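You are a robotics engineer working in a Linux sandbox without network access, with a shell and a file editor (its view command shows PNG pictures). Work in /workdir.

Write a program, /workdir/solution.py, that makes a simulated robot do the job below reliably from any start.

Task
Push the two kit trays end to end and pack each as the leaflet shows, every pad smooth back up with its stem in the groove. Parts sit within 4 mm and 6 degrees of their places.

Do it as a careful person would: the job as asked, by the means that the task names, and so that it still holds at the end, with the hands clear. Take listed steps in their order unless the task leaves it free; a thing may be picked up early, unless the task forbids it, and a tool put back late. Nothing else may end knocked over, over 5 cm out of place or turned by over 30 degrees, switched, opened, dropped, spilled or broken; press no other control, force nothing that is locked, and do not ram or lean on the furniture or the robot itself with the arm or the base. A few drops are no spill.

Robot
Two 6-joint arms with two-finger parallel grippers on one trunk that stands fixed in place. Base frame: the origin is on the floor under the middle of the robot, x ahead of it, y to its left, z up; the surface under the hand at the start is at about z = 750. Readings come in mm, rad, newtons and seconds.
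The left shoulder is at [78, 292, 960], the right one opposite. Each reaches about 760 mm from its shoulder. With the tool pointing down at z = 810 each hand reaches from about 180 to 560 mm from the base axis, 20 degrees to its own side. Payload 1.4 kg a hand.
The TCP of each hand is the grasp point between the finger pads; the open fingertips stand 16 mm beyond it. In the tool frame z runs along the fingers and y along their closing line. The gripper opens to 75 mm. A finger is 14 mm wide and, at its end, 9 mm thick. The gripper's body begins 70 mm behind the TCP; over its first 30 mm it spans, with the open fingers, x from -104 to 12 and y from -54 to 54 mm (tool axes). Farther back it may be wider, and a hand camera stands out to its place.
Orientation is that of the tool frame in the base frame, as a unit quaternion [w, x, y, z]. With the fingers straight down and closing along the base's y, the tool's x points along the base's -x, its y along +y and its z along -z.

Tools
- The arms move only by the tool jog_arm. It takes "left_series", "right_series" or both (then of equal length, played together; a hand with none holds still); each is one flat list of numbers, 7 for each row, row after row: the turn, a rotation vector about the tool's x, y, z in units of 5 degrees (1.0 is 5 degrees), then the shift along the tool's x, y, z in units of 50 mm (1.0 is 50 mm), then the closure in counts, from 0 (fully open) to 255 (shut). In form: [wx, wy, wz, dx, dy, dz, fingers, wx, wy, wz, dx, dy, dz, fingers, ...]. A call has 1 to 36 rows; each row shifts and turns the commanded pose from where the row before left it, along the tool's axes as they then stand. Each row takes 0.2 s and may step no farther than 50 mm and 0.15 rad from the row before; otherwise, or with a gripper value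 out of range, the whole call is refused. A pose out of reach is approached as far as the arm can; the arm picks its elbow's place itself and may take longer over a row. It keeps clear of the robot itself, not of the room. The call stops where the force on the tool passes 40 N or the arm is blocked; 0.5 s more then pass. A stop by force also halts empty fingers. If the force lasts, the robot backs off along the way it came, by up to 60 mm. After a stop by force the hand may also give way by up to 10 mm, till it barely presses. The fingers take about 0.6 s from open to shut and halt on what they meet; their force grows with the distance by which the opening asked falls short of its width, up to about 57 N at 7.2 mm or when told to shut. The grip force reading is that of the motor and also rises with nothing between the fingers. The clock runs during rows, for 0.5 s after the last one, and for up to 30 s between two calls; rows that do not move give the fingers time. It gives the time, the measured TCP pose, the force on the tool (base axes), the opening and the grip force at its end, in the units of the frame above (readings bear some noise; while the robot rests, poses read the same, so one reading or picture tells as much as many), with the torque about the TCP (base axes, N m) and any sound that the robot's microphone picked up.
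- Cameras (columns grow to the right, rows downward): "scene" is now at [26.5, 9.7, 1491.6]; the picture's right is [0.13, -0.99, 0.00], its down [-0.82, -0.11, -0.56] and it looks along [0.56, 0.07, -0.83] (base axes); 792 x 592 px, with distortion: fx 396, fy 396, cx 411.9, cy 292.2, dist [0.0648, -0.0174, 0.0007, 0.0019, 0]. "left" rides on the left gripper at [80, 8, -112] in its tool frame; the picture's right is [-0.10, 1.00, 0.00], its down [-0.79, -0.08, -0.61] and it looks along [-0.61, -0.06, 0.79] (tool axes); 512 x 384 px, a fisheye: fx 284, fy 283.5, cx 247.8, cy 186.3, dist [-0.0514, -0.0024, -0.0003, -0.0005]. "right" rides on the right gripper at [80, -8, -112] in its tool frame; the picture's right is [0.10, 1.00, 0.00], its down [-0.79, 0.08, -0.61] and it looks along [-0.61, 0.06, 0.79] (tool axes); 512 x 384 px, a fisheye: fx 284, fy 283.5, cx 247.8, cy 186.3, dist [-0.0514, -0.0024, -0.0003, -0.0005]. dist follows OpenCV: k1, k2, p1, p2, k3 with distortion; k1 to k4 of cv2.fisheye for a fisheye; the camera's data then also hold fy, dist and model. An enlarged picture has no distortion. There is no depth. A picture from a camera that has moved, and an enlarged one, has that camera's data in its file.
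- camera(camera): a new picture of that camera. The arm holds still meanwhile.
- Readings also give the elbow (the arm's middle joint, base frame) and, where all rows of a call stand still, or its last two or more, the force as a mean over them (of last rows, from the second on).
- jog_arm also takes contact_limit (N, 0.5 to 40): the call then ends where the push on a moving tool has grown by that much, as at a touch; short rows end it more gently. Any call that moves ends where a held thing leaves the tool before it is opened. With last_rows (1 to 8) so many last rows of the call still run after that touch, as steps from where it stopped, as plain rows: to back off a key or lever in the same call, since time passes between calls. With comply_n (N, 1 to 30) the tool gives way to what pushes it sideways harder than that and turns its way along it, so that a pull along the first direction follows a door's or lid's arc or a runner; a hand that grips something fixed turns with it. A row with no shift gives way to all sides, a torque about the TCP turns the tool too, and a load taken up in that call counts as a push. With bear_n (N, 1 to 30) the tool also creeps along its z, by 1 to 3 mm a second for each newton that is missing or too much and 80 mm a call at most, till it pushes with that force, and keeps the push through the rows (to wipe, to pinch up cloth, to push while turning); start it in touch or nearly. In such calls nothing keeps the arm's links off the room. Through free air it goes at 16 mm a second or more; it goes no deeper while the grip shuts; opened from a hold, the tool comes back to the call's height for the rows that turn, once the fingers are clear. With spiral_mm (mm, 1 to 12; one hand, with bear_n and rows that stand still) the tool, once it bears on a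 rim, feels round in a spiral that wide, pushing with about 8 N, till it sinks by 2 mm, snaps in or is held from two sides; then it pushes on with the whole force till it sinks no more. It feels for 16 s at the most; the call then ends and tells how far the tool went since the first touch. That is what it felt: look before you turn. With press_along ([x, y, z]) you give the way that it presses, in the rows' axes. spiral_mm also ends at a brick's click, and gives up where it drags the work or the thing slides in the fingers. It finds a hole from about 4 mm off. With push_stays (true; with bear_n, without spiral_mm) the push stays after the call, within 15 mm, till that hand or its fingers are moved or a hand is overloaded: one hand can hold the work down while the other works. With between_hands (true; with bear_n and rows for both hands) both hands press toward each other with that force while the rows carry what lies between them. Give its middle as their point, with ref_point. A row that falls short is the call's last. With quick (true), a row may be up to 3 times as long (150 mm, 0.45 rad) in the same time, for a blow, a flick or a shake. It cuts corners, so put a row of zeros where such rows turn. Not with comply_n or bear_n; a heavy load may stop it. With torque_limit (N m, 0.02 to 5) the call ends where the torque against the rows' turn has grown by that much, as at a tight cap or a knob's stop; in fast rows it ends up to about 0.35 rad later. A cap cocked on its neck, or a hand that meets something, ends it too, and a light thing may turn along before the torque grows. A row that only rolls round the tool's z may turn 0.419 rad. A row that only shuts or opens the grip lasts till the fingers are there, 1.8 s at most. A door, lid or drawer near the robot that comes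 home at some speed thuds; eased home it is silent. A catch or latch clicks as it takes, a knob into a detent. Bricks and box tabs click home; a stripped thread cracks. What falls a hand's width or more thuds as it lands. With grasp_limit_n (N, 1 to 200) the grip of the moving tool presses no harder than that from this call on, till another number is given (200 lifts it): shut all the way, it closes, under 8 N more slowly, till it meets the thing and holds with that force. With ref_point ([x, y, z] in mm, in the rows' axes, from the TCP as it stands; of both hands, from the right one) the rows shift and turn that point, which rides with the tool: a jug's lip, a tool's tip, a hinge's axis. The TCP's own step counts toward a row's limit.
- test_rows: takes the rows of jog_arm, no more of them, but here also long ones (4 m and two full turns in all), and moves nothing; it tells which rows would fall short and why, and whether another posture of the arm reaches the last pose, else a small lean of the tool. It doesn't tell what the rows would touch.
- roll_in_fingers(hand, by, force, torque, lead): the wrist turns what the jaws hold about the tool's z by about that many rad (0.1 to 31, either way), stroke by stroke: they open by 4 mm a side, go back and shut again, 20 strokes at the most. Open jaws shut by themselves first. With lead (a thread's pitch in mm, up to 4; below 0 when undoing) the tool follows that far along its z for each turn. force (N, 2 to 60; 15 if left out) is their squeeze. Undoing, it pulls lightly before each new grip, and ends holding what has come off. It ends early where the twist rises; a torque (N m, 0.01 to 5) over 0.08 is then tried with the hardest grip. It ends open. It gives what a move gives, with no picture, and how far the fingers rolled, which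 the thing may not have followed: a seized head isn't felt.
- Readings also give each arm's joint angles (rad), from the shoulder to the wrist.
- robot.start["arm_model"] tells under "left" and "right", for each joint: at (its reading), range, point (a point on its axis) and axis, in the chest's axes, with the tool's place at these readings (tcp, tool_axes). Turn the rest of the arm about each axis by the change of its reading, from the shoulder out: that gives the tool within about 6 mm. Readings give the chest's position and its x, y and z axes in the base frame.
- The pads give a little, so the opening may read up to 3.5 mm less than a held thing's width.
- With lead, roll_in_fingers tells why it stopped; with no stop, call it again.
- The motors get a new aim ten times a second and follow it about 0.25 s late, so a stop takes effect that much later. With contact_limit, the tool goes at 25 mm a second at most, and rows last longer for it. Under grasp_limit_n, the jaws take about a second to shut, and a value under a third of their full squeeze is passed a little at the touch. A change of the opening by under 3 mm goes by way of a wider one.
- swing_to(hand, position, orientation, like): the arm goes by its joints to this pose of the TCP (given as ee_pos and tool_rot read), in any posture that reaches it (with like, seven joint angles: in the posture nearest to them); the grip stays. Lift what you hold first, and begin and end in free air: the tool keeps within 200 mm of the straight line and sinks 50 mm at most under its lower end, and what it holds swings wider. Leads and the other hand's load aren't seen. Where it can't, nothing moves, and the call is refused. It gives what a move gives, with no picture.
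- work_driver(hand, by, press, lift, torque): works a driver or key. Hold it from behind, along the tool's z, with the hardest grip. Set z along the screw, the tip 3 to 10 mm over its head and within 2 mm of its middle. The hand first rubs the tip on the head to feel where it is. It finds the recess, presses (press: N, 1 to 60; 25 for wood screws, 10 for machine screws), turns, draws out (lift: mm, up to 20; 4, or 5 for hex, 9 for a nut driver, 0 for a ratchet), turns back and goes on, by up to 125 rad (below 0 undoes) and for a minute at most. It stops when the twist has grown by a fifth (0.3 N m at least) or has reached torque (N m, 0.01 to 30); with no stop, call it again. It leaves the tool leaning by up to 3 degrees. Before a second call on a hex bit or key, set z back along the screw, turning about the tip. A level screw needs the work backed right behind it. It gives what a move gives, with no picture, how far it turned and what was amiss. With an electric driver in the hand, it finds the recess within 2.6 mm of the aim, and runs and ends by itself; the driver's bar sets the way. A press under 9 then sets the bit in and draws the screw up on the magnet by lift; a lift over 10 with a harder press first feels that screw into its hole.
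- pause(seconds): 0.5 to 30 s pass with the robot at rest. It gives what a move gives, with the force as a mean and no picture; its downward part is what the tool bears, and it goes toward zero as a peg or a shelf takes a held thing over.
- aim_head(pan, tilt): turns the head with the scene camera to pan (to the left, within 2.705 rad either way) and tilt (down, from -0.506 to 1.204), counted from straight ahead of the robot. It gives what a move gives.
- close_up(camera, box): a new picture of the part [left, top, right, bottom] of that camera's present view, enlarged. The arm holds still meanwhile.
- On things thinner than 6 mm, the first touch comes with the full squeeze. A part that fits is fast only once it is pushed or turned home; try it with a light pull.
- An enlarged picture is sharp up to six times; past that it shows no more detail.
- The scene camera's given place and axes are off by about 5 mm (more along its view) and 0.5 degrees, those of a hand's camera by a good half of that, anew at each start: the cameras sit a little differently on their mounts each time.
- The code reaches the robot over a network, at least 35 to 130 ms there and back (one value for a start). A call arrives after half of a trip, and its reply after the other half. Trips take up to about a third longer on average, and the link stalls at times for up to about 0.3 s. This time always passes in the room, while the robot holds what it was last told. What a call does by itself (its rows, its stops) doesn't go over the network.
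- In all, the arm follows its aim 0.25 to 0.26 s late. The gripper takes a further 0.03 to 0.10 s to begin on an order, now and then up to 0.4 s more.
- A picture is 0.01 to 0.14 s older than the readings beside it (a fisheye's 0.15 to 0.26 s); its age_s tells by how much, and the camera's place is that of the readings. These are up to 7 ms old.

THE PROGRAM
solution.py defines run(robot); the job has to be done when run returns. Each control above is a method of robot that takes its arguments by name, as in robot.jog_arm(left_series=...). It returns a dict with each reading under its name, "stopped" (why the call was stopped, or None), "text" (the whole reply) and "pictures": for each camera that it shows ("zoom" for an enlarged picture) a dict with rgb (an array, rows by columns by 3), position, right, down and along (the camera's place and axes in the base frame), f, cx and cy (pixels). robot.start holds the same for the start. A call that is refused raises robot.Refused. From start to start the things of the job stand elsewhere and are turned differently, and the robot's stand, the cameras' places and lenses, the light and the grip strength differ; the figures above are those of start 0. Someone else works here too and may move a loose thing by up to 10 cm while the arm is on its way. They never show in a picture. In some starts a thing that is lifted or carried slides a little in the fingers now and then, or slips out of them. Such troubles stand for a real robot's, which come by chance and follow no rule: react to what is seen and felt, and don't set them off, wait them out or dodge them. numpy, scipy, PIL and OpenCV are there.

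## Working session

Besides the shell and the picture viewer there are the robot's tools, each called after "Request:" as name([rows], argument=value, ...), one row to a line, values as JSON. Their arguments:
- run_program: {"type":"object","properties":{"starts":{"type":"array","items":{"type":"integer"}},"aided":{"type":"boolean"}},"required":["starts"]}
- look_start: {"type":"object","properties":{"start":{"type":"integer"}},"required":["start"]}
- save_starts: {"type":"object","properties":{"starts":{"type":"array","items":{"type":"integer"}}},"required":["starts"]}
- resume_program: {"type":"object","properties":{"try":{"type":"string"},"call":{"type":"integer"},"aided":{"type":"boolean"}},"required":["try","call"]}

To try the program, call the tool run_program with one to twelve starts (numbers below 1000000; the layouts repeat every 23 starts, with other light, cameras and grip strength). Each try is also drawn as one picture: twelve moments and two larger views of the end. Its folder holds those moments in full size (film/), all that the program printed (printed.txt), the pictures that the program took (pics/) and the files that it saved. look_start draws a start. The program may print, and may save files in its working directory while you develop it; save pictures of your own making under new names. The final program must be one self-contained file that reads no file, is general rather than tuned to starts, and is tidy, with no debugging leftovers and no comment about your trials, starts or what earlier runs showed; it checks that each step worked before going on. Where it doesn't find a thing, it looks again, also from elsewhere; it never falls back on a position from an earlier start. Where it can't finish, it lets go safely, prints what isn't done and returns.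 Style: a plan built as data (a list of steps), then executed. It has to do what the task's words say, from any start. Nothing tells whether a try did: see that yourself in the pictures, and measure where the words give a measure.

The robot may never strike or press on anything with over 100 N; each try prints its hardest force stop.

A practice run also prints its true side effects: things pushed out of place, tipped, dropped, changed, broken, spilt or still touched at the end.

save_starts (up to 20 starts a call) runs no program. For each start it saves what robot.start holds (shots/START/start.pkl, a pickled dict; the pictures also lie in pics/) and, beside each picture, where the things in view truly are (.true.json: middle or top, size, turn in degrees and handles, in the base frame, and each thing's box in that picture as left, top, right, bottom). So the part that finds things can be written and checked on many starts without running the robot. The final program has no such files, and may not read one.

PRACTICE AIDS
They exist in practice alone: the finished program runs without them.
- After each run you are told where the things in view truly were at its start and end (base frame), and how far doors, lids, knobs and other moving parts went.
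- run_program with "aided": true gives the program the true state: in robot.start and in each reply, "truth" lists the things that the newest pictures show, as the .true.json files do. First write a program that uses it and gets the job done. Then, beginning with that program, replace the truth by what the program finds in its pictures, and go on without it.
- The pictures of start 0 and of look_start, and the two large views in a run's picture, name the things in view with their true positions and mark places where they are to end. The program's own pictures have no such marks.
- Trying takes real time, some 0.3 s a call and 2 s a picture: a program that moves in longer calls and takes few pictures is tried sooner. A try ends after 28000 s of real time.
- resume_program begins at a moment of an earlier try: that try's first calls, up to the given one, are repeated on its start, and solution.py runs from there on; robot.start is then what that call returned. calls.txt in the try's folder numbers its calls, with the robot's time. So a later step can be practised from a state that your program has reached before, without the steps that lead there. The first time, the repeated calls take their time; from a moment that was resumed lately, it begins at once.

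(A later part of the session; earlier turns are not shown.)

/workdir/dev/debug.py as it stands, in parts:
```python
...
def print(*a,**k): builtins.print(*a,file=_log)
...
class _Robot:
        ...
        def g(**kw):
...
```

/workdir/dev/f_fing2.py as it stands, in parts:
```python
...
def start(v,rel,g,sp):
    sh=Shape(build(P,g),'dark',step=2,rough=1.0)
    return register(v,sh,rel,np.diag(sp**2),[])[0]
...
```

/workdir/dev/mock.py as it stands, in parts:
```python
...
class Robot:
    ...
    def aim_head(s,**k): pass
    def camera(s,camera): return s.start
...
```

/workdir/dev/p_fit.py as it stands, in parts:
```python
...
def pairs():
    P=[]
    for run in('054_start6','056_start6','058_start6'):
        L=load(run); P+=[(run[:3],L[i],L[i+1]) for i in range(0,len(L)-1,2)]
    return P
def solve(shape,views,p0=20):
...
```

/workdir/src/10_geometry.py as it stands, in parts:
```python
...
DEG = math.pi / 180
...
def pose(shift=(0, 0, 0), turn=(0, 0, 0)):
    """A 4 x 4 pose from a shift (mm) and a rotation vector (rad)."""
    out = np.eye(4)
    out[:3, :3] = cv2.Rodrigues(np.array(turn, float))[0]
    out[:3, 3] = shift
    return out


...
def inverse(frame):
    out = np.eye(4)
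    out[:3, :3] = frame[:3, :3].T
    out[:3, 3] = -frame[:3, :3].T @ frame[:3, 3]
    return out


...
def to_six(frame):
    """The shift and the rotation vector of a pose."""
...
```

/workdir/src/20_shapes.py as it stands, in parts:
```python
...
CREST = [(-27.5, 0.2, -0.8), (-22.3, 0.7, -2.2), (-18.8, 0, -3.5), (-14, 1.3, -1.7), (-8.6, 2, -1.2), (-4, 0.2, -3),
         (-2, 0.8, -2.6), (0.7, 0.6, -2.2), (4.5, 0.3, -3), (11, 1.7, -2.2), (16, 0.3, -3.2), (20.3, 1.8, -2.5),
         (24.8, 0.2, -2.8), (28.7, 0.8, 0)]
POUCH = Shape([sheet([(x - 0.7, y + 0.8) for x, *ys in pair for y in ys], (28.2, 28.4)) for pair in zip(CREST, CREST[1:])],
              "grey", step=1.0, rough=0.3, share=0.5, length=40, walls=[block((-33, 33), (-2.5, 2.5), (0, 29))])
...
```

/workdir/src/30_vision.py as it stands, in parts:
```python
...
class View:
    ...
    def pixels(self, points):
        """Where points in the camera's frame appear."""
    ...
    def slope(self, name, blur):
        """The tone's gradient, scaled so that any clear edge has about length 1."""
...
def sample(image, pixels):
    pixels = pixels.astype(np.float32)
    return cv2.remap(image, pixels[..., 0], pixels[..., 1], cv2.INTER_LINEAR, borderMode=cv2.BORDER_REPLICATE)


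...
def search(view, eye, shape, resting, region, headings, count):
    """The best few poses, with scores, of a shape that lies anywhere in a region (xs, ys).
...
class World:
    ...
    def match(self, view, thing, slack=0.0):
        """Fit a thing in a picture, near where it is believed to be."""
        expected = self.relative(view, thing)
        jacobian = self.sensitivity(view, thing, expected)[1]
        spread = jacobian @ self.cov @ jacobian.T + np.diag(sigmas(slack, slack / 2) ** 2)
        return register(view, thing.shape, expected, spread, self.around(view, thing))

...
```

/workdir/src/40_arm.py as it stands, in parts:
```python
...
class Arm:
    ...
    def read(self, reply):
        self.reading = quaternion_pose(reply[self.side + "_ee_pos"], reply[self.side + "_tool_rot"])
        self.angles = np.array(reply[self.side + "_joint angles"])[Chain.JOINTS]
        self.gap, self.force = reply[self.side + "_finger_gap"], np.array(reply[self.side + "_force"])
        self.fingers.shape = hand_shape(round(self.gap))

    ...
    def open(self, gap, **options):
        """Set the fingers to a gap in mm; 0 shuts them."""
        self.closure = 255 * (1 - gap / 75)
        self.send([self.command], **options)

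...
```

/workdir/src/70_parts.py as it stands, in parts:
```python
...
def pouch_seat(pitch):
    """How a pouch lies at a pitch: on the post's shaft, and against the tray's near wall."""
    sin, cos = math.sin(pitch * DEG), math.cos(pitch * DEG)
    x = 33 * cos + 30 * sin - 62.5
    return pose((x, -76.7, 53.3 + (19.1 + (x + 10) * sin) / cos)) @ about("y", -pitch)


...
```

Request:
run_program(starts=[3,4,5,6,7,8,10,18], aided=true)

```text
start 3: the program ran to its end; ended at 1137 s after 953 calls; force stops 0; side effects: none; picture: runs/059_start3/film.png
truly, at the start (base frame, mm): kit post middle [618.0, 49.0, 804.0], turned 0.0 degrees; kit link arm middle [389.0, -448.0, 764.0], turned -79.0 degrees; kit charging pad middle [432.0, 312.0, 788.0], turned -83.0 degrees; kit screw pouch middle [591.0, -417.0, 771.0], turned -81.0 degrees; kit cable bundle middle [486.0, -434.0, 764.0], turned -83.0 degrees; kit tray middle [462.0, -165.0, 801.0], turned -86.0 degrees; kit post middle [618.0, -196.0, 804.0], turned 0.0 degrees; kit link arm middle [436.0, -441.0, 764.0], turned -82.0 degrees; kit charging pad middle [576.0, 322.0, 788.0], turned -88.0 degrees; kit screw pouch middle [641.0, -410.0, 771.0], turned -81.0 degrees; kit cable bundle middle [541.0, -425.0, 764.0], turned -80.0 degrees; kit tray middle [423.0, 99.0, 801.0], turned 88.0 degrees; small parts board middle [507.0, -430.0, 759.0], turned -81.0 degrees; post rest middle [608.0, -75.0, 775.0], turned -90.0 degrees; pad rest middle [505.0, 317.0, 767.0], turned -86.0 degrees
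truly, at the end (base frame, mm): kit post middle [420.0, 111.0, 805.0], turned 1.0 degrees; kit link arm middle [474.0, -161.0, 832.0], turned -88.0 degrees; kit charging pad middle [424.0, 87.0, 849.0], turned -89.0 degrees; kit screw pouch middle [395.0, 35.0, 834.0], turned 1.0 degrees; kit cable bundle middle [443.0, -37.0, 827.0], turned 6.0 degrees; kit tray middle [429.0, -122.0, 801.0], turned -88.0 degrees; kit post middle [428.0, -120.0, 805.0], turned 1.0 degrees; kit link arm middle [464.0, 76.0, 832.0], turned -89.0 degrees; kit charging pad middle [435.0, -148.0, 849.0], turned -88.0 degrees; kit cable bundle middle [435.0, 199.0, 828.0], turned 5.0 degrees; kit tray middle [420.0, 113.0, 801.0], turned -89.0 degrees; small parts board middle [507.0, -430.0, 759.0], turned -81.0 degrees
FAILED check the left pouch
FAILED check the right pouch
== end call 953 t 1137 real 2085

start 4: the program ran to its end; ended at 948 s after 744 calls; force stops 0; side effects: none; picture: runs/059_start4/film.png
truly, at the start (base frame, mm): kit post middle [618.0, 149.0, 804.0], turned 0.0 degrees; kit link arm middle [371.0, -383.0, 764.0], turned -89.0 degrees; kit charging pad middle [419.0, 352.0, 788.0], turned -79.0 degrees; kit screw pouch middle [576.0, -387.0, 771.0], turned -91.0 degrees; kit cable bundle middle [469.0, -385.0, 764.0], turned -93.0 degrees; kit tray middle [433.0, -137.0, 801.0], turned -77.0 degrees; kit post middle [618.0, -96.0, 804.0], turned 0.0 degrees; kit link arm middle [420.0, -383.0, 764.0], turned -92.0 degrees; kit charging pad middle [562.0, 374.0, 788.0], turned -84.0 degrees; kit screw pouch middle [626.0, -387.0, 771.0], turned -91.0 degrees; kit cable bundle middle [525.0, -386.0, 764.0], turned -90.0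 degrees; kit tray middle [449.0, 147.0, 801.0], turned 83.0 degrees; small parts board middle [491.0, -385.0, 759.0], turned -91.0 degrees; pad rest middle [491.0, 363.0, 767.0], turned -82.0 degrees; post rest middle [608.0, 25.0, 775.0], turned -90.0 degrees
truly, at the end (base frame, mm): kit post middle [439.0, 149.0, 805.0], turned -1.0 degrees; kit link arm middle [483.0, -131.0, 832.0], turned -90.0 degrees; kit charging pad middle [441.0, 119.0, 849.0], turned -91.0 degrees; kit screw pouch middle [411.0, 70.0, 835.0], turned -1.0 degrees; kit cable bundle middle [457.0, 237.0, 828.0], turned 0.0 degrees; kit tray middle [439.0, -89.0, 801.0], turned -90.0 degrees; kit post middle [438.0, -86.0, 805.0], turned -1.0 degrees; kit link arm middle [482.0, 107.0, 832.0], turned -91.0 degrees; kit charging pad middle [442.0, -117.0, 849.0], turned -90.0 degrees; kit screw pouch middle [411.0, -165.0, 833.0], turned 0.0 degrees; kit cable bundle middle [454.0, -7.0, 832.0], turned 8.0 degrees; kit tray middle [438.0, 149.0, 801.0], turned -91.0 degrees; small parts board middle [491.0, -385.0, 759.0], turned -91.0 degrees; pad rest middle [491.0, 363.0, 767.0], turned -82.0 degrees
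FAILED check the right pouch
== end call 744 t 948 real 1804

start 5: the program ran to its end; ended at 809 s after 625 calls; force stops 0; side effects: none; picture: runs/059_start5/film.png
truly, at the start (base frame, mm): kit post middle [518.0, 49.0, 804.0], turned 0.0 degrees; kit link arm middle [287.0, -462.0, 764.0], turned -93.0 degrees; kit charging pad middle [333.0, 330.0, 788.0], turned -97.0 degrees; kit screw pouch middle [491.0, -481.0, 771.0], turned -95.0 degrees; kit cable bundle middle [384.0, -471.0, 764.0], turned -97.0 degrees; kit tray middle [324.0, -230.0, 801.0], turned -82.0 degrees; kit post middle [518.0, -196.0, 804.0], turned 0.0 degrees; kit link arm middle [335.0, -466.0, 764.0], turned -96.0 degrees; kit charging pad middle [477.0, 306.0, 788.0], turned -102.0 degrees; kit screw pouch middle [541.0, -485.0, 771.0], turned -95.0 degrees; kit cable bundle middle [440.0, -476.0, 764.0], turned -94.0 degrees; kit tray middle [338.0, 80.0, 801.0], turned -90.0 degrees; post rest middle [508.0, -75.0, 775.0], turned -90.0 degrees; pad rest middle [406.0, 318.0, 767.0], turned -100.0 degrees; leaflet middle [669.0, -59.0, 1017.0], turned -89.0 degrees; small parts board middle [406.0, -473.0, 759.0], turned -95.0 degrees
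truly, at the end (base frame, mm): kit post middle [332.0, 109.0, 805.0], turned -3.0 degrees; kit link arm middle [376.0, -167.0, 832.0], turned -93.0 degrees; kit charging pad middle [337.0, 81.0, 849.0], turned -92.0 degrees; kit screw pouch middle [305.0, 33.0, 836.0], turned -2.0 degrees; kit cable bundle middle [355.0, 198.0, 827.0], turned -2.0 degrees; kit tray middle [332.0, -125.0, 801.0], turned -92.0 degrees; kit post middle [330.0, -124.0, 805.0], turned -2.0 degrees; kit link arm middle [377.0, 68.0, 832.0], turned -92.0 degrees; kit charging pad middle [336.0, -155.0, 849.0], turned -91.0 degrees; kit screw pouch middle [302.0, -202.0, 834.0], turned -2.0 degrees; kit cable bundle middle [350.0, -40.0, 828.0], turned 1.0 degrees; kit tray middle [334.0, 110.0, 801.0], turned -92.0 degrees; small parts board middle [406.0, -473.0, 759.0], turned -95.0 degrees; pad rest middle [406.0, 318.0, 767.0], turned -100.0 degrees
FAILED check the right pouch
== end call 625 t 808 real 1518

start 6: the program ran to its end; ended at 1121 s after 888 calls; force stops 0; side effects: none; picture: runs/059_start6/film.png
truly, at the start (base frame, mm): kit post middle [568.0, 50.0, 804.0], turned 0.0 degrees; kit link arm middle [322.0, -461.0, 764.0], turned 85.0 degrees; kit charging pad middle [392.0, 323.0, 788.0], turned -86.0 degrees; kit screw pouch middle [525.0, -441.0, 771.0], turned -88.0 degrees; kit cable bundle middle [423.0, -429.0, 764.0], turned 94.0 degrees; kit tray middle [393.0, -209.0, 801.0], turned -81.0 degrees; kit post middle [568.0, -195.0, 804.0], turned 0.0 degrees; kit link arm middle [368.0, -446.0, 764.0], turned -89.0 degrees; kit charging pad middle [537.0, 327.0, 788.0], turned -91.0 degrees; kit screw pouch middle [575.0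, -439.0, 771.0], turned -88.0 degrees; kit cable bundle middle [474.0, -443.0, 764.0], turned -87.0 degrees; kit tray middle [385.0, 94.0, 801.0], turned -102.0 degrees; small parts board middle [440.0, -444.0, 759.0], turned -88.0 degrees; pad rest middle [465.0, 325.0, 767.0], turned -89.0 degrees; post rest middle [558.0, -75.0, 775.0], turned -90.0 degrees
truly, at the end (base frame, mm): kit post middle [385.0, 108.0, 805.0], turned -3.0 degrees; kit link arm middle [426.0, 64.0, 832.0], turned -93.0 degrees; kit charging pad middle [386.0, 78.0, 849.0], turned -93.0 degrees; kit screw pouch middle [351.0, 31.0, 832.0], turned -3.0 degrees; kit cable bundle middle [406.0, 196.0, 828.0], turned -3.0 degrees; kit tray middle [379.0, -130.0, 801.0], turned -91.0 degrees; kit post middle [375.0, -127.0, 806.0], turned 179.0 degrees; kit link arm middle [423.0, -171.0, 832.0], turned -91.0 degrees; kit charging pad middle [383.0, -158.0, 850.0], turned -92.0 degrees; kit screw pouch middle [351.0, -203.0, 836.0], turned -2.0 degrees; kit cable bundle middle [395.0, -41.0, 828.0], turned 1.0 degrees; kit tray middle [384.0, 107.0, 801.0], turned -93.0 degrees; small parts board middle [440.0, -444.0, 759.0], turned -88.0 degrees; pad rest middle [465.0, 325.0, 767.0], turned -89.0 degrees
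FAILED straighten the left pouch
== end call 888 t 1120 real 2168

start 7: the program ran to its end; ended at 389 s after 310 calls; force stops 0; side effects: none; picture: runs/059_start7/film.png
truly, at the start (base frame, mm): kit post middle [518.0, 49.0, 804.0], turned 0.0 degrees; kit link arm middle [272.0, -480.0, 764.0], turned -92.0 degrees; kit charging pad middle [347.0, 339.0, 788.0], turned -101.0 degrees; kit screw pouch middle [477.0, -494.0, 771.0], turned -94.0 degrees; kit cable bundle middle [370.0, -487.0, 764.0], turned -96.0 degrees; kit tray middle [360.0, -229.0, 801.0], turned -91.0 degrees; kit post middle [518.0, -196.0, 804.0], turned 0.0 degrees; kit link arm middle [320.0, -483.0, 764.0], turned -95.0 degrees; kit charging pad middle [488.0, 305.0, 788.0], turned -106.0 degrees; kit screw pouch middle [526.0, -498.0, 771.0], turned -94.0 degrees; kit cable bundle middle [420.0, -513.0, 764.0], turned 74.0 degrees; kit tray middle [338.0, 80.0, 801.0], turned -90.0 degrees; post rest middle [508.0, -75.0, 775.0], turned -90.0 degrees; pad rest middle [418.0, 322.0, 767.0], turned -104.0 degrees; leaflet middle [662.0, -77.0, 1017.0], turned -90.0 degrees; small parts board middle [392.0, -489.0, 759.0], turned -94.0 degrees
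truly, at the end (base frame, mm): kit post middle [334.0, 105.0, 805.0], turned -3.0 degrees; kit link arm middle [380.0, -170.0, 832.0], turned -91.0 degrees; kit charging pad middle [341.0, 81.0, 849.0], turned -91.0 degrees; kit screw pouch middle [308.0, 30.0, 836.0], turned -1.0 degrees; kit cable bundle middle [370.0, -487.0, 764.0], turned -96.0 degrees; kit tray middle [336.0, -128.0, 801.0], turned -91.0 degrees; kit post middle [336.0, -125.0, 805.0], turned -1.0 degrees; kit link arm middle [320.0, -483.0, 764.0], turned -95.0 degrees; kit charging pad middle [341.0, -157.0, 849.0], turned -91.0 degrees; kit screw pouch middle [527.0, -498.0, 771.0], turned -94.0 degrees; kit cable bundle middle [420.0, -513.0, 764.0], turned 74.0 degrees; kit tray middle [337.0, 107.0, 801.0], turned -91.0 degrees; small parts board middle [392.0, -489.0, 759.0], turned -94.0 degrees; pad rest middle [418.0, 322.0, 767.0], turned -104.0 degrees
VISION missed 1 post head
FAILED pack a link into the left tray
CRASH AttributeError("'NoneType' object has no attribute 'frame'")

start 8: the program ran to its end; ended at 934 s after 712 calls; force stops 0; side effects: none; picture: runs/059_start8/film.png
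truly, at the start (base frame, mm): kit post middle [568.0, 49.0, 804.0], turned 0.0 degrees; kit link arm middle [327.0, -457.0, 764.0], turned -98.0 degrees; kit charging pad middle [401.0, 310.0, 788.0], turned -84.0 degrees; kit screw pouch middle [529.0, -492.0, 771.0], turned -100.0 degrees; kit cable bundle middle [423.0, -474.0, 764.0], turned -102.0 degrees; kit tray middle [416.0, -172.0, 801.0], turned -93.0 degrees; kit post middle [568.0, -196.0, 804.0], turned 0.0 degrees; kit link arm middle [374.0, -465.0, 764.0], turned -101.0 degrees; kit charging pad middle [545.0, 318.0, 788.0], turned -89.0 degrees; kit screw pouch middle [578.0, -501.0, 771.0], turned -100.0 degrees; kit cable bundle middle [478.0, -484.0, 764.0], turned -99.0 degrees; kit tray middle [350.0, 106.0, 801.0], turned 91.0 degrees; small parts board middle [445.0, -478.0, 759.0], turned -100.0 degrees; post rest middle [558.0, -75.0, 775.0], turned -90.0 degrees; pad rest middle [474.0, 314.0, 767.0], turned -87.0 degrees
truly, at the end (base frame, mm): kit post middle [370.0, 109.0, 805.0], turned -3.0 degrees; kit link arm middle [413.0, 69.0, 832.0], turned -92.0 degrees; kit charging pad middle [375.0, 83.0, 849.0], turned -92.0 degrees; kit screw pouch middle [341.0, 34.0, 835.0], turned -2.0 degrees; kit cable bundle middle [391.0, 198.0, 828.0], turned -2.0 degrees; kit tray middle [366.0, -124.0, 801.0], turned -92.0 degrees; kit post middle [366.0, -122.0, 805.0], turned -2.0 degrees; kit link arm middle [409.0, -169.0, 832.0], turned -91.0 degrees; kit charging pad middle [369.0, -153.0, 849.0], turned -92.0 degrees; kit screw pouch middle [316.0, -198.0, 785.0], turned 173.0 degrees; kit cable bundle middle [386.0, -40.0, 828.0], turned 2.0 degrees; kit tray middle [371.0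, 110.0, 801.0], turned -92.0 degrees; small parts board middle [445.0, -478.0, 759.0], turned -100.0 degrees; pad rest middle [474.0, 314.0, 767.0], turned -87.0 degrees
FAILED check the right pouch
== end call 712 t 933 real 1730

start 10: the program ran to its end; ended at 785 s after 603 calls; force stops 0; side effects: none; picture: runs/059_start10/film.png
truly, at the start (base frame, mm): kit post middle [618.0, 149.0, 804.0], turned 0.0 degrees; kit link arm middle [364.0, -348.0, 764.0], turned -86.0 degrees; kit charging pad middle [444.0, 463.0, 788.0], turned -111.0 degrees; kit screw pouch middle [569.0, -343.0, 771.0], turned -88.0 degrees; kit cable bundle middle [462.0, -346.0, 764.0], turned -90.0 degrees; kit tray middle [444.0, -115.0, 801.0], turned -85.0 degrees; kit post middle [618.0, -96.0, 804.0], turned 0.0 degrees; kit link arm middle [412.0, -347.0, 764.0], turned -89.0 degrees; kit charging pad middle [577.0, 404.0, 788.0], turned -116.0 degrees; kit screw pouch middle [619.0, -342.0, 771.0], turned -88.0 degrees; kit cable bundle middle [518.0, -345.0, 764.0], turned -87.0 degrees; kit tray middle [438.0, 180.0, 801.0], turned -90.0 degrees; small parts board middle [484.0, -345.0, 759.0], turned -88.0 degrees; pad rest middle [511.0, 433.0, 767.0], turned -114.0 degrees; post rest middle [608.0, 25.0, 775.0], turned -90.0 degrees
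truly, at the end (base frame, mm): kit post middle [437.0, 145.0, 805.0], turned -1.0 degrees; kit link arm middle [483.0, -131.0, 832.0], turned -90.0 degrees; kit charging pad middle [445.0, -119.0, 849.0], turned -90.0 degrees; kit screw pouch middle [409.0, 68.0, 836.0], turned -1.0 degrees; kit cable bundle middle [455.0, 234.0, 828.0], turned -1.0 degrees; kit tray middle [439.0, -91.0, 801.0], turned -90.0 degrees; kit post middle [440.0, -89.0, 804.0], turned 0.0 degrees; kit link arm middle [480.0, 106.0, 832.0], turned -90.0 degrees; kit charging pad middle [442.0, 120.0, 849.0], turned -90.0 degrees; kit screw pouch middle [413.0, -165.0, 833.0], turned -5.0 degrees; kit cable bundle middle [455.0, -8.0, 827.0], turned 6.0 degrees; kit tray middle [437.0, 146.0, 801.0], turned -91.0 degrees; pad rest middle [511.0, 433.0, 767.0], turned -114.0 degrees; small parts board middle [485.0, -346.0, 759.0], turned -89.0 degrees
FAILED straighten the right pouch
FAILED check the right pouch
== end call 603 t 784 real 1447

start 18: the program ran to its end; ended at 1184 s after 1080 calls; force stops 0; side effects: none; picture: runs/059_start18/film.png
truly, at the start (base frame, mm): kit post middle [618.0, 199.0, 804.0], turned 0.0 degrees; kit link arm middle [376.0, -300.0, 764.0], turned -91.0 degrees; kit charging pad middle [418.0, 419.0, 788.0], turned -87.0 degrees; kit screw pouch middle [581.0, -310.0, 771.0], turned -93.0 degrees; kit cable bundle middle [474.0, -305.0, 764.0], turned -95.0 degrees; kit tray middle [438.0, -61.0, 801.0], turned 73.0 degrees; kit post middle [618.0, -46.0, 804.0], turned 0.0 degrees; kit link arm middle [424.0, -302.0, 764.0], turned -94.0 degrees; kit charging pad middle [563.0, 419.0, 788.0], turned -92.0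 degrees; kit screw pouch middle [631.0, -313.0, 771.0], turned -93.0 degrees; kit cable bundle middle [530.0, -308.0, 764.0], turned -92.0 degrees; kit tray middle [438.0, 230.0, 801.0], turned -90.0 degrees; small parts board middle [496.0, -306.0, 759.0], turned -93.0 degrees; pad rest middle [491.0, 419.0, 767.0], turned -90.0 degrees; post rest middle [608.0, 75.0, 775.0], turned -90.0 degrees
truly, at the end (base frame, mm): kit post middle [436.0, 150.0, 805.0], turned 0.0 degrees; kit link arm middle [487.0, -126.0, 832.0], turned -89.0 degrees; kit charging pad middle [440.0, 122.0, 849.0], turned -89.0 degrees; kit screw pouch middle [410.0, 74.0, 836.0], turned 1.0 degrees; kit cable bundle middle [456.0, 2.0, 828.0], turned 2.0 degrees; kit tray middle [443.0, -84.0, 801.0], turned -89.0 degrees; kit post middle [441.0, -79.0, 805.0], turned 0.0 degrees; kit link arm middle [482.0, 112.0, 832.0], turned -90.0 degrees; kit charging pad middle [448.0, -110.0, 849.0], turned -88.0 degrees; kit screw pouch middle [418.0, -161.0, 836.0], turned 2.0 degrees; kit cable bundle middle [452.0, 240.0, 828.0], turned 1.0 degrees; kit tray middle [436.0, 151.0, 801.0], turned -89.0 degrees; pad rest middle [491.0, 419.0, 767.0], turned -90.0 degrees
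== end call 1080 t 1183 real 2376
```

```bash
cd /workdir; cat > dev/sum.py <<'EOF'
import sys,glob,re,numpy as np,collections,math
G={'post':(-2,2.3,55),'link':(44.7,-40.5,82),'pad':(3.7,-27.8,99),'pouch':(-27.3,-76.7,84.5),'cable':(14.3,88,77)}
def fmt(k,l):
    c=np.subtract([float(x) for x in re.search(r'\[([^\]]*)\]',l).group(1).split()],G[k]); y=(float(re.search(r'yaw (\S+)',l).group(1))+45)%90-45
    z=[float(x) for x in re.search(r'z \[([^\]]*)\]',l).group(1).split()]; e=z[1]-z[0]
    bad=np.linalg.norm(c)>3.5 or abs(y)>5 or {'post':e>99,'link':e>22,'pad':e>14,'pouch':not 39<e<49,'cable':not 27<e<39}[k]
    return (k[:3]+' %.0f,%.0f,%.0f y%.0f e%.0f'%(*c,y,e)).replace('-0,','0,').replace('-0 ','0 '),bad
full=len(sys.argv)>2
for f in sorted(glob.glob(f'/workdir/runs/{sys.argv[1]}*/log.txt'),key=lambda f:int(re.findall(r'start(\d+)',f)[0])):
    L=open(f).read().splitlines(); out=[]; n=0
    for l in L:
        w=l.split()
        if len(w)>2 and w[0]=='TRUE':
            k=next(k for k in G if k in w[1:3]); s,b=fmt(k,l); n+=1
            if b or full: out.append(s)
    calls=[(int(l.split()[1]),int(l.split(' call ')[1].split()[0])) for l in L if re.match(r'== \d',l)]
    long=[f'{a[0]}:{b[1]-a[1]}' for a,b in zip(calls,calls[1:]) if b[1]-a[1]>85]
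    T=collections.Counter(); st=0
    for l in L:
        if re.match(r'== \d',l): st=l.split()[1]
        m=re.match(r'(?:pack|str|check|push the|turn|find)[^:]*: (.*)',l)
        if m: T[f'{st} '+re.sub(r'the (left|right) (arm|hand) ','',m.group(1))[:48]]+=1
    print(re.findall(r'start(\d+)',f)[0],f'n{n}','|'.join(out),'long',*long); 
    if T: print('    ','; '.join(k+(f' x{v}' if v>1 else '') for k,v in T.items()))
EOF
python dev/sum.py 059; for s in 3 4 5 6 8 10 18; do echo "-- $s"; grep -E "GAUGE|^== 1[1267]" runs/059_start$s/log.txt | sed -E 's/^== ([0-9]+).*/#\1/; s/ GAUGE . //; s/ y\S+ l\S+//g; s/ true /~/' | tr '\n' ' ' | cut -c1-600; echo; done
```

```text
3 n10 pos 2,-4,0 y0 e95|pou 1,-1,0 y0 e52|cab 3,-4,0 y4 e35|pou -20,0,-50 y-6 e66 long 2:98 15:214 16:110
     13 was stopped (stopped in row 4 (right hand): the ; 16 pouch 2 is not where it was; 16 can't reach there; 17 pouch 1 is not where it was x2
4 n10 pos 3,-2,0 y0 e95|pou -1,1,-2 y0 e63|cab 1,-6,5 y8 e45 long
     17 pouch 1 is not where it was x2
5 n10 cab 4,1,0 y0 e33|pou 0,-1,0 y0 e66 long
     17 pouch 1 is not where it was x2
6 n10 pou -2,-1,-2 y0 e69|cab 3,2,1 y0 e34|pos -2,1,1 y0 e104|pou 1,3,2 y-1 e44 long 2:119 11:239
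     11 pouch 2 does not keep its slant x2; 12 was stopped (stopped in row 2 (right hand): the 
7 n0  long
     5 there is no grip that takes link 1 to its tray x5; 10 pouch 1 is not where it was
8 n10 pou -20,1,-50 y-5 e66|cab 3,-3,1 y4 e35 long
     14 cable 2 is not where it was; 17 pouch 1 is not where it was x2
10 n10 pos 2,-3,0 y0 e95|pou 1,3,-2 y-5 e64|cab 2,-5,0 y6 e35 long
     12 was stopped (stopped in row 2 (right hand): the ; 12 was stopped (stopped in row 1 (right hand): the ; 17 pouch 1 is not where it was x2
18 n10 pos 2,-3,0 y-1 e95|cab 3,1,1 y0 e34 long 10:193 13:321
     3 was stopped (stopped in row 2 (left hand): the h; 10 pouch 1 does not go down into its place; 13 was stopped (stopped in row 11 (right hand): the
-- 3
#11 1,-3,-0 p20.9~0,-2,0 p20 1,-2,-0 p14.4~0,-1,2 p11 #12 1,-3,-1 p22.7~2,-4,-0 p25 0,1,-0 p15.6~1,1,0 p14 #16 1,-1,-0 p28.7~1,-1,-0 p36 1,-0,-1 p18.0~1,-1,0 p20 1,-0,-1 p18.2~1,0,0 p20 2,-1,-1 p23.5~2,0,-0 p26 #17 

-- 4
#11 1,-3,-1 p21.6~0,-3,-0 p23 1,-0,-1 p17.9~2,-1,0 p18 1,-2,-1 p16.4~1,-3,0 p15 #12 1,1,-1 p23.6~1,2,-0 p25 1,1,-0 p17.0~0,2,0 p15 1,0,-1 p26.0~0,1,-0 p29 0,0,-0 p16.8~0,1,0 p15 #16 1,-2,-0 p16.4~1,-3,0 p16 1,-2,-1 p22.7~2,-3,-0 p26 1,-3,-1 p15.5~2,-3,0 p15 #17 

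-- 5
#11 1,-3,0 p21.0~1,-1,2 p21 1,-2,0 p14.9~1,-1,2 p14 #12 1,-2,-0 p22.7~1,-2,0 p24 1,-1,-0 p16.1~1,-1,0 p15 #16 1,-1,-0 p31.7~0,-1,2 p36 1,-1,0 p17.3~-0,-0,2 p17 1,-0,-0 p17.6~-0,1,2 p18 1,-2,-0 p17.1~1,-1,2 p17 #17 

-- 6
#11 1,0,-1 p24.9~-0,1,-0 p26 1,-2,-1 p21.6~1,-1,-0 p21 1,1,-1 p24.9~1,2,-0 p26 1,-2,-2 p28.9~1,-2,-2 p31 1,-0,-1 p24.8~1,-1,-2 p36 1,-1,-1 p20.0~1,-2,-0 p24 1,-1,-1 p21.6~1,-2,-0 p21 1,-2,-2 p26.1~1,-3,-0 p29 1,-1,-1 p25.0~1,-2,-0 p26 1,0,-1 p23.5~1,0,-0 p24 #12 1,-1,-0 p17.2~1,-1,2 p15 1,-3,0 p15.4~1,-1,2 p14 #16 1,-1,-1 p26.9~1,-1,-2 p30 1,-2,-1 p19.4~0,-2,-0 p18 1,-2,-1 p27.7~1,-2,-2 p30 0,-1,-0 p17.2~-2,-1,-2 p48 #17 1,1,-0 p28.5~1,1,2 p30 1,2,-0 p16.3~1,3,2 p13 

-- 8
#11 1,-2,-1 p19.7~1,-1,0 p21 1,-2,-0 p15.7~0,-1,0 p15 #12 1,-2,-1 p27.2~1,-2,-2 p30 1,-0,-0 p15.7~1,1,0 p15 #16 1,-2,-2 p32.0~1,-1,-0 p36 1,-1,-1 p17.1~1,1,0 p17 1,-2,-1 p16.0~-0,-0,0 p16 #17 1,0,-1 p22.3~1,1,-0 p24 1,2,-0 p17.7~1,2,-0 p18 

-- 10
#11 1,-2,-1 p23.4~0,-1,0 p25 1,-1,-0 p15.8~0,1,0 p15 #12 1,-1,-1 p23.5~1,-1,-0 p24 1,-2,-1 p22.0~1,-2,-0 p24 #16 1,-0,-1 p18.6~0,-0,0 p19 1,-2,-0 p15.3~1,-2,2 p12 #17 

-- 18
#11 1,0,-0 p16.3~-0,0,2 p16 1,-1,0 p14.6~-1,-2,2 p11 #12 1,2,0 p21.0~1,3,2 p24 1,2,1 p13.9~-0,3,2 p12 #16 1,-1,-1 p26.4~1,-1,-0 p36 1,-2,-1 p22.3~1,-1,0 p24 1,-1,-0 p13.8~-0,0,2 p12 #17 1,3,0 p23.0~1,3,2 p25 1,-0,1 p14.6~1,0,2 p13 
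```

```bash
cd /workdir; ls v pics | tr '\n' ' ' | cut -c1-900
```

```text
pics:  v: a.png above.png above_raw.png b.png c.png 
```

```bash
cd /workdir; cat > solution.py <<'EOF'
import numpy as np, cv2
def run(robot):
    robot.aim_head(pan=-0.1,tilt=0.63)
    p=robot.camera(camera='scene')['pictures']['scene']; cv2.imwrite('head.png',p['rgb'][:,:,::-1])
    cx,cy=p['cx'],p['cy']
    z=robot.close_up(camera='scene',box=[int(cx-100),int(cy-75),int(cx+100),int(cy+75)])['pictures']['zoom']; cv2.imwrite('leaf.png',z['rgb'][:,:,::-1])
EOF
```

```text
(no output)
```

Request:
run_program(starts=[5], aided=true)

```text
start 5: the program ran to its end; ended at 2 s after 3 calls; force stops 0; side effects: none; picture: runs/060_start5/film.png
truly, at the start (base frame, mm): kit post middle [518.0, 49.0, 804.0], turned 0.0 degrees; kit link arm middle [287.0, -462.0, 764.0], turned -93.0 degrees; kit charging pad middle [333.0, 330.0, 788.0], turned -97.0 degrees; kit screw pouch middle [491.0, -481.0, 771.0], turned -95.0 degrees; kit cable bundle middle [384.0, -471.0, 764.0], turned -97.0 degrees; kit tray middle [324.0, -230.0, 801.0], turned -82.0 degrees; kit post middle [518.0, -196.0, 804.0], turned 0.0 degrees; kit link arm middle [335.0, -466.0, 764.0], turned -96.0 degrees; kit charging pad middle [477.0, 306.0, 788.0], turned -102.0 degrees; kit screw pouch middle [541.0, -485.0, 771.0], turned -95.0 degrees; kit cable bundle middle [440.0, -476.0, 764.0], turned -94.0 degrees; kit tray middle [338.0, 80.0, 801.0], turned -90.0 degrees; post rest middle [508.0, -75.0, 775.0], turned -90.0 degrees; pad rest middle [406.0, 318.0, 767.0], turned -100.0 degrees; leaflet middle [669.0, -59.0, 1017.0], turned -89.0 degrees; small parts board middle [406.0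, -473.0, 759.0], turned -95.0 degrees
truly, at the end (base frame, mm): kit post middle [518.0, 49.0, 804.0], turned 0.0 degrees; kit link arm middle [287.0, -462.0, 764.0], turned -93.0 degrees; kit charging pad middle [333.0, 330.0, 788.0], turned -97.0 degrees; kit screw pouch middle [491.0, -481.0, 771.0], turned -95.0 degrees; kit cable bundle middle [384.0, -471.0, 764.0], turned -97.0 degrees; kit tray middle [324.0, -230.0, 801.0], turned -82.0 degrees; kit post middle [518.0, -196.0, 804.0], turned 0.0 degrees; kit link arm middle [335.0, -466.0, 764.0], turned -96.0 degrees; kit charging pad middle [477.0, 306.0, 788.0], turned -102.0 degrees; kit screw pouch middle [541.0, -485.0, 771.0], turned -95.0 degrees; kit cable bundle middle [440.0, -476.0, 764.0], turned -94.0 degrees; kit tray middle [338.0, 80.0, 801.0], turned -90.0 degrees; post rest middle [508.0, -75.0, 775.0], turned -90.0 degrees; pad rest middle [406.0, 318.0, 767.0], turned -100.0 degrees; leaflet middle [669.0, -59.0, 1017.0], turned -89.0 degrees; small parts board middle [406.0, -473.0, 759.0], turned -95.0 degrees
```

View /workdir/runs/060_start5/leaf.png

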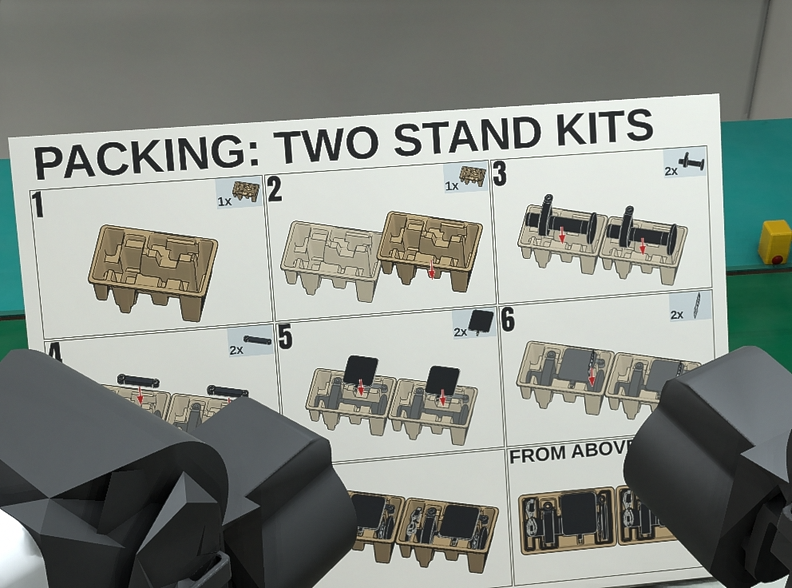

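```bash
cd /workdir; cat > dev/ph2.py <<'EOF'
import sys,json,math,re,numpy as np
for run in sys.argv[1:]:
    d=f'/workdir/runs/{run}/'; st=[(int(l.split(' call ')[1].split()[0]),l.split()[1]) for l in open(d+'log.txt') if re.match(r'== \d',l)]
    c0=[c for c,i in st if i=='13'][0]; c1=([c for c,i in st if i=='16']+[9999])[0]
    M={int(l.split()[0]):l for l in open(d+'moves.txt')}; last={}; prev=0; print('--',run,[c for c,i in st if i in('13','14','15','16')])
    for l in open(d+'truth.jsonl'):
        n,t,T,H=json.loads(l)
        if n<c0-30 or n>c1+8: continue
        trays=sorted([x for x in T if x[0]=='kit tray'],key=lambda x:x[1][1])
        for x in T:
            if 'pouch' in x[0]:
                side='L' if x[1][1]>-60 else 'R'; e=x[4][1]-x[4][0]; p=math.degrees(math.asin(min(e/72.5,1))-math.atan2(30,66))
                if side in last and abs(p-last[side][0])>3 and n>c0:
                    mv=[M[k].split() for k in range(last[side][1],n) if k in M]
                    print(side,'%.0f->%.0f'%(last[side][0],p),last[side][1],n,' '.join(m[2]+m[4]+':'+','.join('%.0f'%float(v.strip('[],')) for v in m[m.index('p')+1:m.index('p')+4])+'g%.0f'%float(m[m.index('gap')+1]) for m in (mv if len(mv)<5 else mv[:1]+mv[-3:])))
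                last[side]=(p,n)
EOF
python dev/ph2.py 059_start{3,4,5,6,8,10,18} | cut -c1-170
```

```text
-- 059_start3 [514, 581, 608, 822]
R 16->19 600 601 
R 20->25 602 604 r2:434,-22,874g22
R 29->33 619 621 r3:342,-200,860g0
R 33->38 621 623 r3:344,-200,859g0
R 38->43 623 625 r3:346,-201,859g0
R 43->54 625 627 r4:349,-201,859g0
R 54->59 627 629 r4:350,-202,859g0
R 59->66 629 631 r4:350,-202,859g0
R 66->41 631 633 r6:346,-200,913g0
-- 059_start4 [570, 619, 665, 667]
R 15->18 584 589 r3:454,-116,877g18 r3:454,-116,873g18 r2:454,-115,873g18 r2:454,-115,873g18
R 18->34 636 649 r2:455,1,891g18 r3:455,2,874g17 r3:455,1,874g18 r3:456,1,873g18
-- 059_start5 [449, 503, 531, 533]
L 14->18 463 468 r3:353,67,871g18 r2:352,68,870g18 r2:353,68,870g18 r2:354,69,870g18
L 18->34 487 495 l2:356,198,882g17 l3:356,197,868g17 l3:356,197,868g17 l3:356,197,868g17
R 16->26 518 523 r2:352,-48,883g18 r3:351,-49,869g18 r3:351,-50,866g18 r2:350,-49,866g18
R 26->30 523 524 
R 30->34 524 525 
R 34->39 525 527 r2:351,-49,866g22
-- 059_start6 [696, 753, 781, 783]
R 14->17 711 716 r3:392,-156,881g17 r3:392,-156,879g17 r2:392,-156,878g17 r3:392,-156,878g17
R 18->26 775 777 r2:396,-39,869g22
R 26->30 777 780 r5:396,-39,888g22 r4:398,-38,945g75
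-- 059_start8 [495, 550, 590, 592]
L 17->21 537 542 l3:391,198,871g18 l2:390,198,870g18 l2:393,198,870g18 l2:392,197,868g18
L 26->34 544 546 l2:392,199,868g21
R 16->23 584 586 r2:378,-33,871g22
-- 059_start10 [442, 500, 547, 549]
R 24->38 527 534 r2:453,-1,889g17 r2:453,-3,871g17 r2:453,-3,871g17 r2:453,-3,870g17
-- 059_start18 [637, 958, 990, 992]
R 13->16 649 651 r2:352,2,860g0
L 33->36 762 764 l6:348,56,912g0
```

```bash
cd /workdir; cat > dev/pt.sh <<'EOF'
#!/bin/bash
awk -v a="== $2 " -v b="== $3 " 'index($0,a)==1{p=1} index($0,b)==1{p=0} p' /workdir/runs/$1/log.txt | grep -E "GAUGE|before pouch|  press|  open 0|STOPPED" | sed -E 's/, / /g; s/  +/ /g; s/ force.*//; s/ yaw.* z / z/; s/ before pouch true/B/; s/belief err/err/; s/ GAUGE . /\nG /; s/ open 0: gap/g/; s/ press . x/P/' | tr '\n' ' ' | sed 's/ G /\nG /g' | cut -c1-200 | head -${4:-8}; echo
EOF
chmod +x dev/pt.sh; dev/pt.sh 059_start6 11 12 6;  dev/pt.sh 059_start6 16 17 6; dev/pt.sh 059_start4 12 13;  dev/pt.sh 059_start10 12 13
```

```text
G 1,0,-1 p24.9 y-1 l0 true -0,1,-0 p26 y0 l0 g 5.1 P2 [0.5 -0.9 0.6 -0.2 -0.2 -0.2] F [-1.3 0.9 0.9] B [-27.3 -78. 85. ] err [-1.3 0.3 -0.3] z[ 63. 108.] 
G 1,-2,-1 p21.6 y-0 l0 true 1,-1,-0 p21 y0 l0 g 4.7 P1 [0.1 0.1 0.6 -0.1 -0.1 -0.1] F [ 1.7 -1.4 3.7] B [-27.4 -75. 86. ] err [-1.9 -1.6 -1. ] z[ 65. 106.] 
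G 1,1,-1 p24.9 y-1 l-0 true 1,2,-0 p26 y-1 l0 g 5.1 P3 [1.3 -1.4 1.4 -0.4 -0.4 -0.1] F [ 4.2 -2.9 1.5] B [-26.9 -78.5 86. ] err [-1.1 0.3 -0.1] z[ 66. 107.] 
G 1,-2,-2 p28.9 y-1 l1 true 1,-2,-2 p31 y0 l0 g 4.9 P3 [0.3 -0.7 1.8 -0.2 -0.4 0.0] F [-3.3 2.4 0.2] B [-26. -77.5 87. ] err [-3.3 -0.1 -0.5] z[ 67. 108.] 
G 1,-0,-1 p24.8 y-0 l0 true 1,-1,-2 p36 y2 l-2 g 4.7 P3 [1.2 -1.4 1.3 -0.3 -0.4 -0.1] F [ 2.7 -1. 3.8] B [-25.9 -78.5 87. ] err [-2.8 0.3 -0.6] z[ 63. 111.] 


G 1,-1,-1 p26.9 y-1 l1 true 1,-1,-2 p30 y0 l0 g 4.7 P3 [0.8 -0.8 0.8 -0.2 -0.2 -0.0] F [ 3.7 -0.9 5.6] B [-26.9 -78.5 85. ] err [-1.4 1. -0.1] z[ 63. 108.] 
G 1,-2,-1 p19.4 y-0 l0 true 0,-2,-0 p18 y0 l0 g 4.7 P3 [1.9 -1.6 2.6 -0.5 -0.5 0.0] F [ 3.6 -3.9 1.8] B [-26.9 -78.5 88. ] err [-0.3 0. -1.3] z[ 67. 108.] 
G 1,-2,-1 p27.7 y-1 l1 true 1,-2,-2 p30 y0 l0 g 4.7 P3 [1.2 0.5 0.7 -0.2 -0.2 0.1] F [-2.2 1.2 0.3] B [-27. -77.5 86. ] err [-1.4 1.2 -0.7] z[ 65. 107.] 
G 0,-1,-0 p17.2 y-1 l0 true -2,-1,-2 p48 y0 l0 


G 1,1,-1 p23.6 y-0 l-0 true 1,2,-0 p25 y0 l0 g 4.8 P2 [1.2 -0.3 0.8 0.2 -0.3 0.1] F [-3.6 -1.7 -0.1] B [-27. -75. 85.] err [-0.9 -1.9 -0.2] z[ 63. 107.] 
G 1,1,-0 p17.0 y-0 l-0 true 0,2,0 p15 y0 l0 g 4.7 P2 [0.2 1.4 -0.1 0.0 -0.2 -0.0] F [ 1.5 -0.8 1.5] B [-29. -76. 87.] err [-0.2 0.8 -2.7] z[ 70. 105.] 
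G 1,0,-1 p26.0 y-1 l0 true 0,1,-0 p29 y0 l0 g 4.8 P2 [0.6 0.3 0.8 0.1 -0.1 0.1] F [1.8 0.7 2.1] B [-28. -76. 85.] err [-1. -0.4 0.4] z[ 64. 107.] 
G 0,0,-0 p16.8 y-0 l-0 true 0,1,0 p15 y0 l0 


G 1,-1,-1 p23.5 y-0 l0 true 1,-1,-0 p24 y0 l0  STOPPED stopped in row 2 (right hand): the held thing left the tool; the commanded pose is now the measured one 
G 1,-2,-1 p22.0 y-0 l1 true 1,-2,-0 p24 y1 l0  STOPPED stopped in row 1 (right hand): the held thing left the tool; the commanded pose is now the measured one 
```

```bash
cd /workdir/dev; cat > /tmp/t.py <<'EOF'
import sys; sys.path.insert(0,'/workdir/dev')
from p_fit import *
for run,a,b in pairs():
    eye=inverse(a[1])[:3,3]
    if eye[1]<-60: continue
    out=[]
    for p0 in (12,20,30):
        f,fits=solve(POUCH,(b,a),p0); out.append('%.1f (%s)'%(-to_six(f)[4]/DEG,' '.join('%.2f'%g.share for g in fits)))
    print(run,eye.round(),'true %.1f'%a[3],*out,'L',[g.length for g in fits],a[0].focal[0].round())
EOF
python /tmp/t.py
```

```text
058 [-95.  11. 286.] true 14.9 14.0 (0.79 0.87) 16.0 (0.82 0.95) 28.9 (0.70 0.45) L [93.0, 87.0] 807.0
058 [-102.    6.  282.] true 18.1 13.8 (0.80 0.82) 16.7 (0.86 0.84) 25.3 (0.79 0.49) L [96.0, 96.0] 796.0
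058 [-114.    7.  277.] true 22.5 20.3 (0.79 0.81) 21.8 (0.81 0.85) 26.7 (0.83 0.53) L [93.0, 97.0] 781.0
058 [-123.    5.  268.] true 27.4 14.3 (0.72 0.57) 26.6 (0.81 0.84) 28.5 (0.84 0.89) L [90.0, 95.0] 736.0
058 [-97.   6. 283.] true 16.0 15.5 (0.80 0.88) 18.0 (0.86 0.80) 27.1 (0.72 0.51) L [94.0, 94.0] 804.0
058 [-98.   8. 285.] true 16.0 15.0 (0.81 0.88) 16.3 (0.81 0.91) 25.1 (0.82 0.54) L [96.0, 96.0] 816.0
058 [-105.    6.  282.] true 19.2 17.6 (0.79 0.84) 19.0 (0.85 0.87) 22.9 (0.87 0.80) L [98.0, 99.0] 792.0
058 [-100.    6.  286.] true 16.0 15.3 (0.81 0.84) 16.9 (0.84 0.90) 24.2 (0.81 0.47) L [96.0, 97.0] 835.0
```

```bash
cd /workdir/dev; sed -n 128,156p ../src/30_vision.py; head -12 ../src/10_geometry.py | tail -9; cat > p_cem.py <<'EOF'
from p_fit import *
import time
SIDE=np.array([[(x-0.7,ys[side]+0.8,28.2) for x,*ys in CREST] for side in (0,1)])
def fit_pouch(views,blurs=(4,3,2,1.5,1.2,1.2),W=0.004):
    share=np.linspace(0.1,0.9,4)[:,None,None,None]
    rim=(SIDE[:,:-1]*(1-share)+SIDE[:,1:]*share).reshape(-1,3)
    outward=np.broadcast_to(np.cross((0,0,1),np.diff(SIDE,axis=1))*np.array([1,-1])[:,None,None],(4,2,len(CREST)-1,3)).reshape(-1,3)
    spread=np.array([14,0.8,2.5,0.6,2.5*DEG,2.5*DEG]); random=np.random.default_rng(0)
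    tried=random.standard_normal((4000,6))*spread; tried[:,0]=random.uniform(4,60,4000)
    for k,blur in enumerate(blurs):
        frames=np.array([pouch_seat(p)@pose((x,y,z),(lean,0,yaw)) for p,x,y,z,lean,yaw in tried])
        score=-W*((tried/spread)[:,1:]**2).sum(1)
        for view,rel in views:
            seen=rel@frames
            here,beside=(view.pixels(np.einsum('nij,pj->npi',seen[:,:3,:3],pts)+seen[:,None,:3,3]) for pts in (rim,rim+0.05*outward))
            normals=(beside-here)/np.linalg.norm(beside-here,axis=2,keepdims=True)
            match=-(sample(view.slope('grey',blur),here)*normals).sum(2)
            score+=(match*np.abs(match)).mean(1)
        order=np.argsort(-score)[:30]; best=tried[order]
        jitter=random.standard_normal((30,30,6))*spread*0.05*blur; jitter[:,0]=0
        tried=(best[:,None]+jitter).reshape(-1,6)
    return best[0],score[order[0]]
if __name__=='__main__':
  for run,a,b in pairs():
    eye=inverse(a[1])[:3,3]; t=time.time(); x,s=fit_pouch([(a[0],a[1]),(b[0],b[1])])
    print(run,'+' if eye[1]>-60 else '-','true %.1f Y%.1f'%(a[3],a[2][1]+76.7),(x/[1,1,1,1,DEG,DEG]).round(1),'%.2f %.1fs'%(s,time.time()-t))
EOF
python p_cem.py
```

```text
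    rows, best = np.arange(len(pixels)), merit.argmax(1) + 1
    before, top, after = (fall[rows, best + i] for i in (-1, 0, 1))
    fine = np.clip(0.5 * (before - after) / np.minimum(before - 2 * top + after, -1e-6), -1, 1)
    return offsets[best] + 0.5 * fine, np.where(merit.max(1) > 0, top / level[rows, best], 0)


def scatter(view, shape, relative, spread, others):
    """The most likely offset of a shape's pose, by trying many within its spread."""
    _, pixels, normals, jacobian = edges(view, shape, relative, others)
    if len(pixels) < 12:
        return np.zeros(6)
    keep = np.linspace(0, len(pixels) - 1, min(len(pixels), 110)).astype(int)
    pixels, normals, jacobian = pixels[keep], normals[keep], jacobian[keep].reshape(-1, 6)
    root = np.linalg.cholesky(spread)
    moves = (jacobian @ root).astype(np.float32)
    width = math.sqrt((moves ** 2).sum() / len(keep))
    blur = max(1.0, min(4.0, round(width / 4)))
    random = np.random.default_rng(0)
    tried = random.standard_normal((int(np.clip(40 * (width / blur) ** 2, 600, 12000)), 6)) * 1.3
    _, gains, directions = np.linalg.svd(moves / math.sqrt(len(keep)), full_matrices=False)
    for blur in (blur, max(1.0, blur / 2), max(1.0, blur / 2), 1.0):
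        where = pixels + (tried.astype(np.float32) @ moves.T).reshape(len(tried), -1, 2)
        match = -(sample(view.slope(shape.tone, blur), where) * normals).sum(2)
        score = (match * np.abs(match)).mean(1) - 0.004 * (tried ** 2).sum(1)
        best = tried[np.argsort(-score)[:25]]
        jitter = random.standard_normal((25, 40, 6)) * np.minimum(0.5 * blur / (gains + 1e-9), 0.5)
        jitter[:, 0] = 0
        tried = (best[:, None] + jitter @ directions).reshape(-1, 6)
    return root @ best[0]
import itertools
import math

import cv2
import numpy as np
from scipy.spatial import ConvexHull

DEG = math.pi / 180
TABLE = 750.0
054 - true 27.4 Y1.7 [26.5  0.3  0.9 -1.4  0.5  0.2] 0.91 1.7s
056 - true 27.4 Y-0.3 [25.3 -0.3 -0.4 -1.3  1.2  0.4] 0.93 1.7s
056 - true 26.1 Y0.7 [23.9 -0.  -0.2 -1.7  1.2 -2.9] 0.94 1.7s
056 - true 23.7 Y0.7 [21.9  0.3  1.  -0.9  2.9  0.3] 0.93 1.3s
056 - true 21.4 Y1.8 [20.3  0.3 -0.  -1.7  0.3 -2. ] 1.00 1.2s
056 - true 23.7 Y-1.3 [24.8  0.4 -0.7 -0.9  4.4 -0.6] 0.87 1.1s
056 - true 23.7 Y0.7 [23.1  0.4 -1.2 -1.5  0.4 -4. ] 0.93 1.0s
056 - true 27.4 Y-0.3 [25.1 -0.  -0.4 -1.6  2.8  0.6] 0.94 1.0s
058 + true 14.9 Y1.7 [15.4  0.6  1.2  1.  -0.3 -0. ] 1.17 1.0s
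058 + true 18.1 Y-1.3 [16.5  0.4 -1.2 -0.1 -2.2  2.6] 1.09 1.0s
058 + true 22.5 Y-1.3 [23.   0.6 -2.3 -0.9 -2.4  0.8] 1.12 1.0s
058 + true 27.4 Y-1.3 [28.   0.5 -1.7 -0.3 -0.3 -0.4] 1.10 1.0s
058 + true 16.0 Y-1.3 [16.2  0.5 -1.8 -0.1 -1.4 -0.3] 1.14 1.0s
058 + true 16.0 Y-0.3 [14.2  0.1 -0.7  0.5 -1.1 -1. ] 1.15 1.0s
058 + true 19.2 Y-1.3 [18.9  0.3 -2.2 -0.1 -1.3 -0.4] 1.14 1.0s
058 + true 16.0 Y-1.3 [15.   0.1 -2.5 -0.1 -1.7 -0.8] 1.12 1.0s
```

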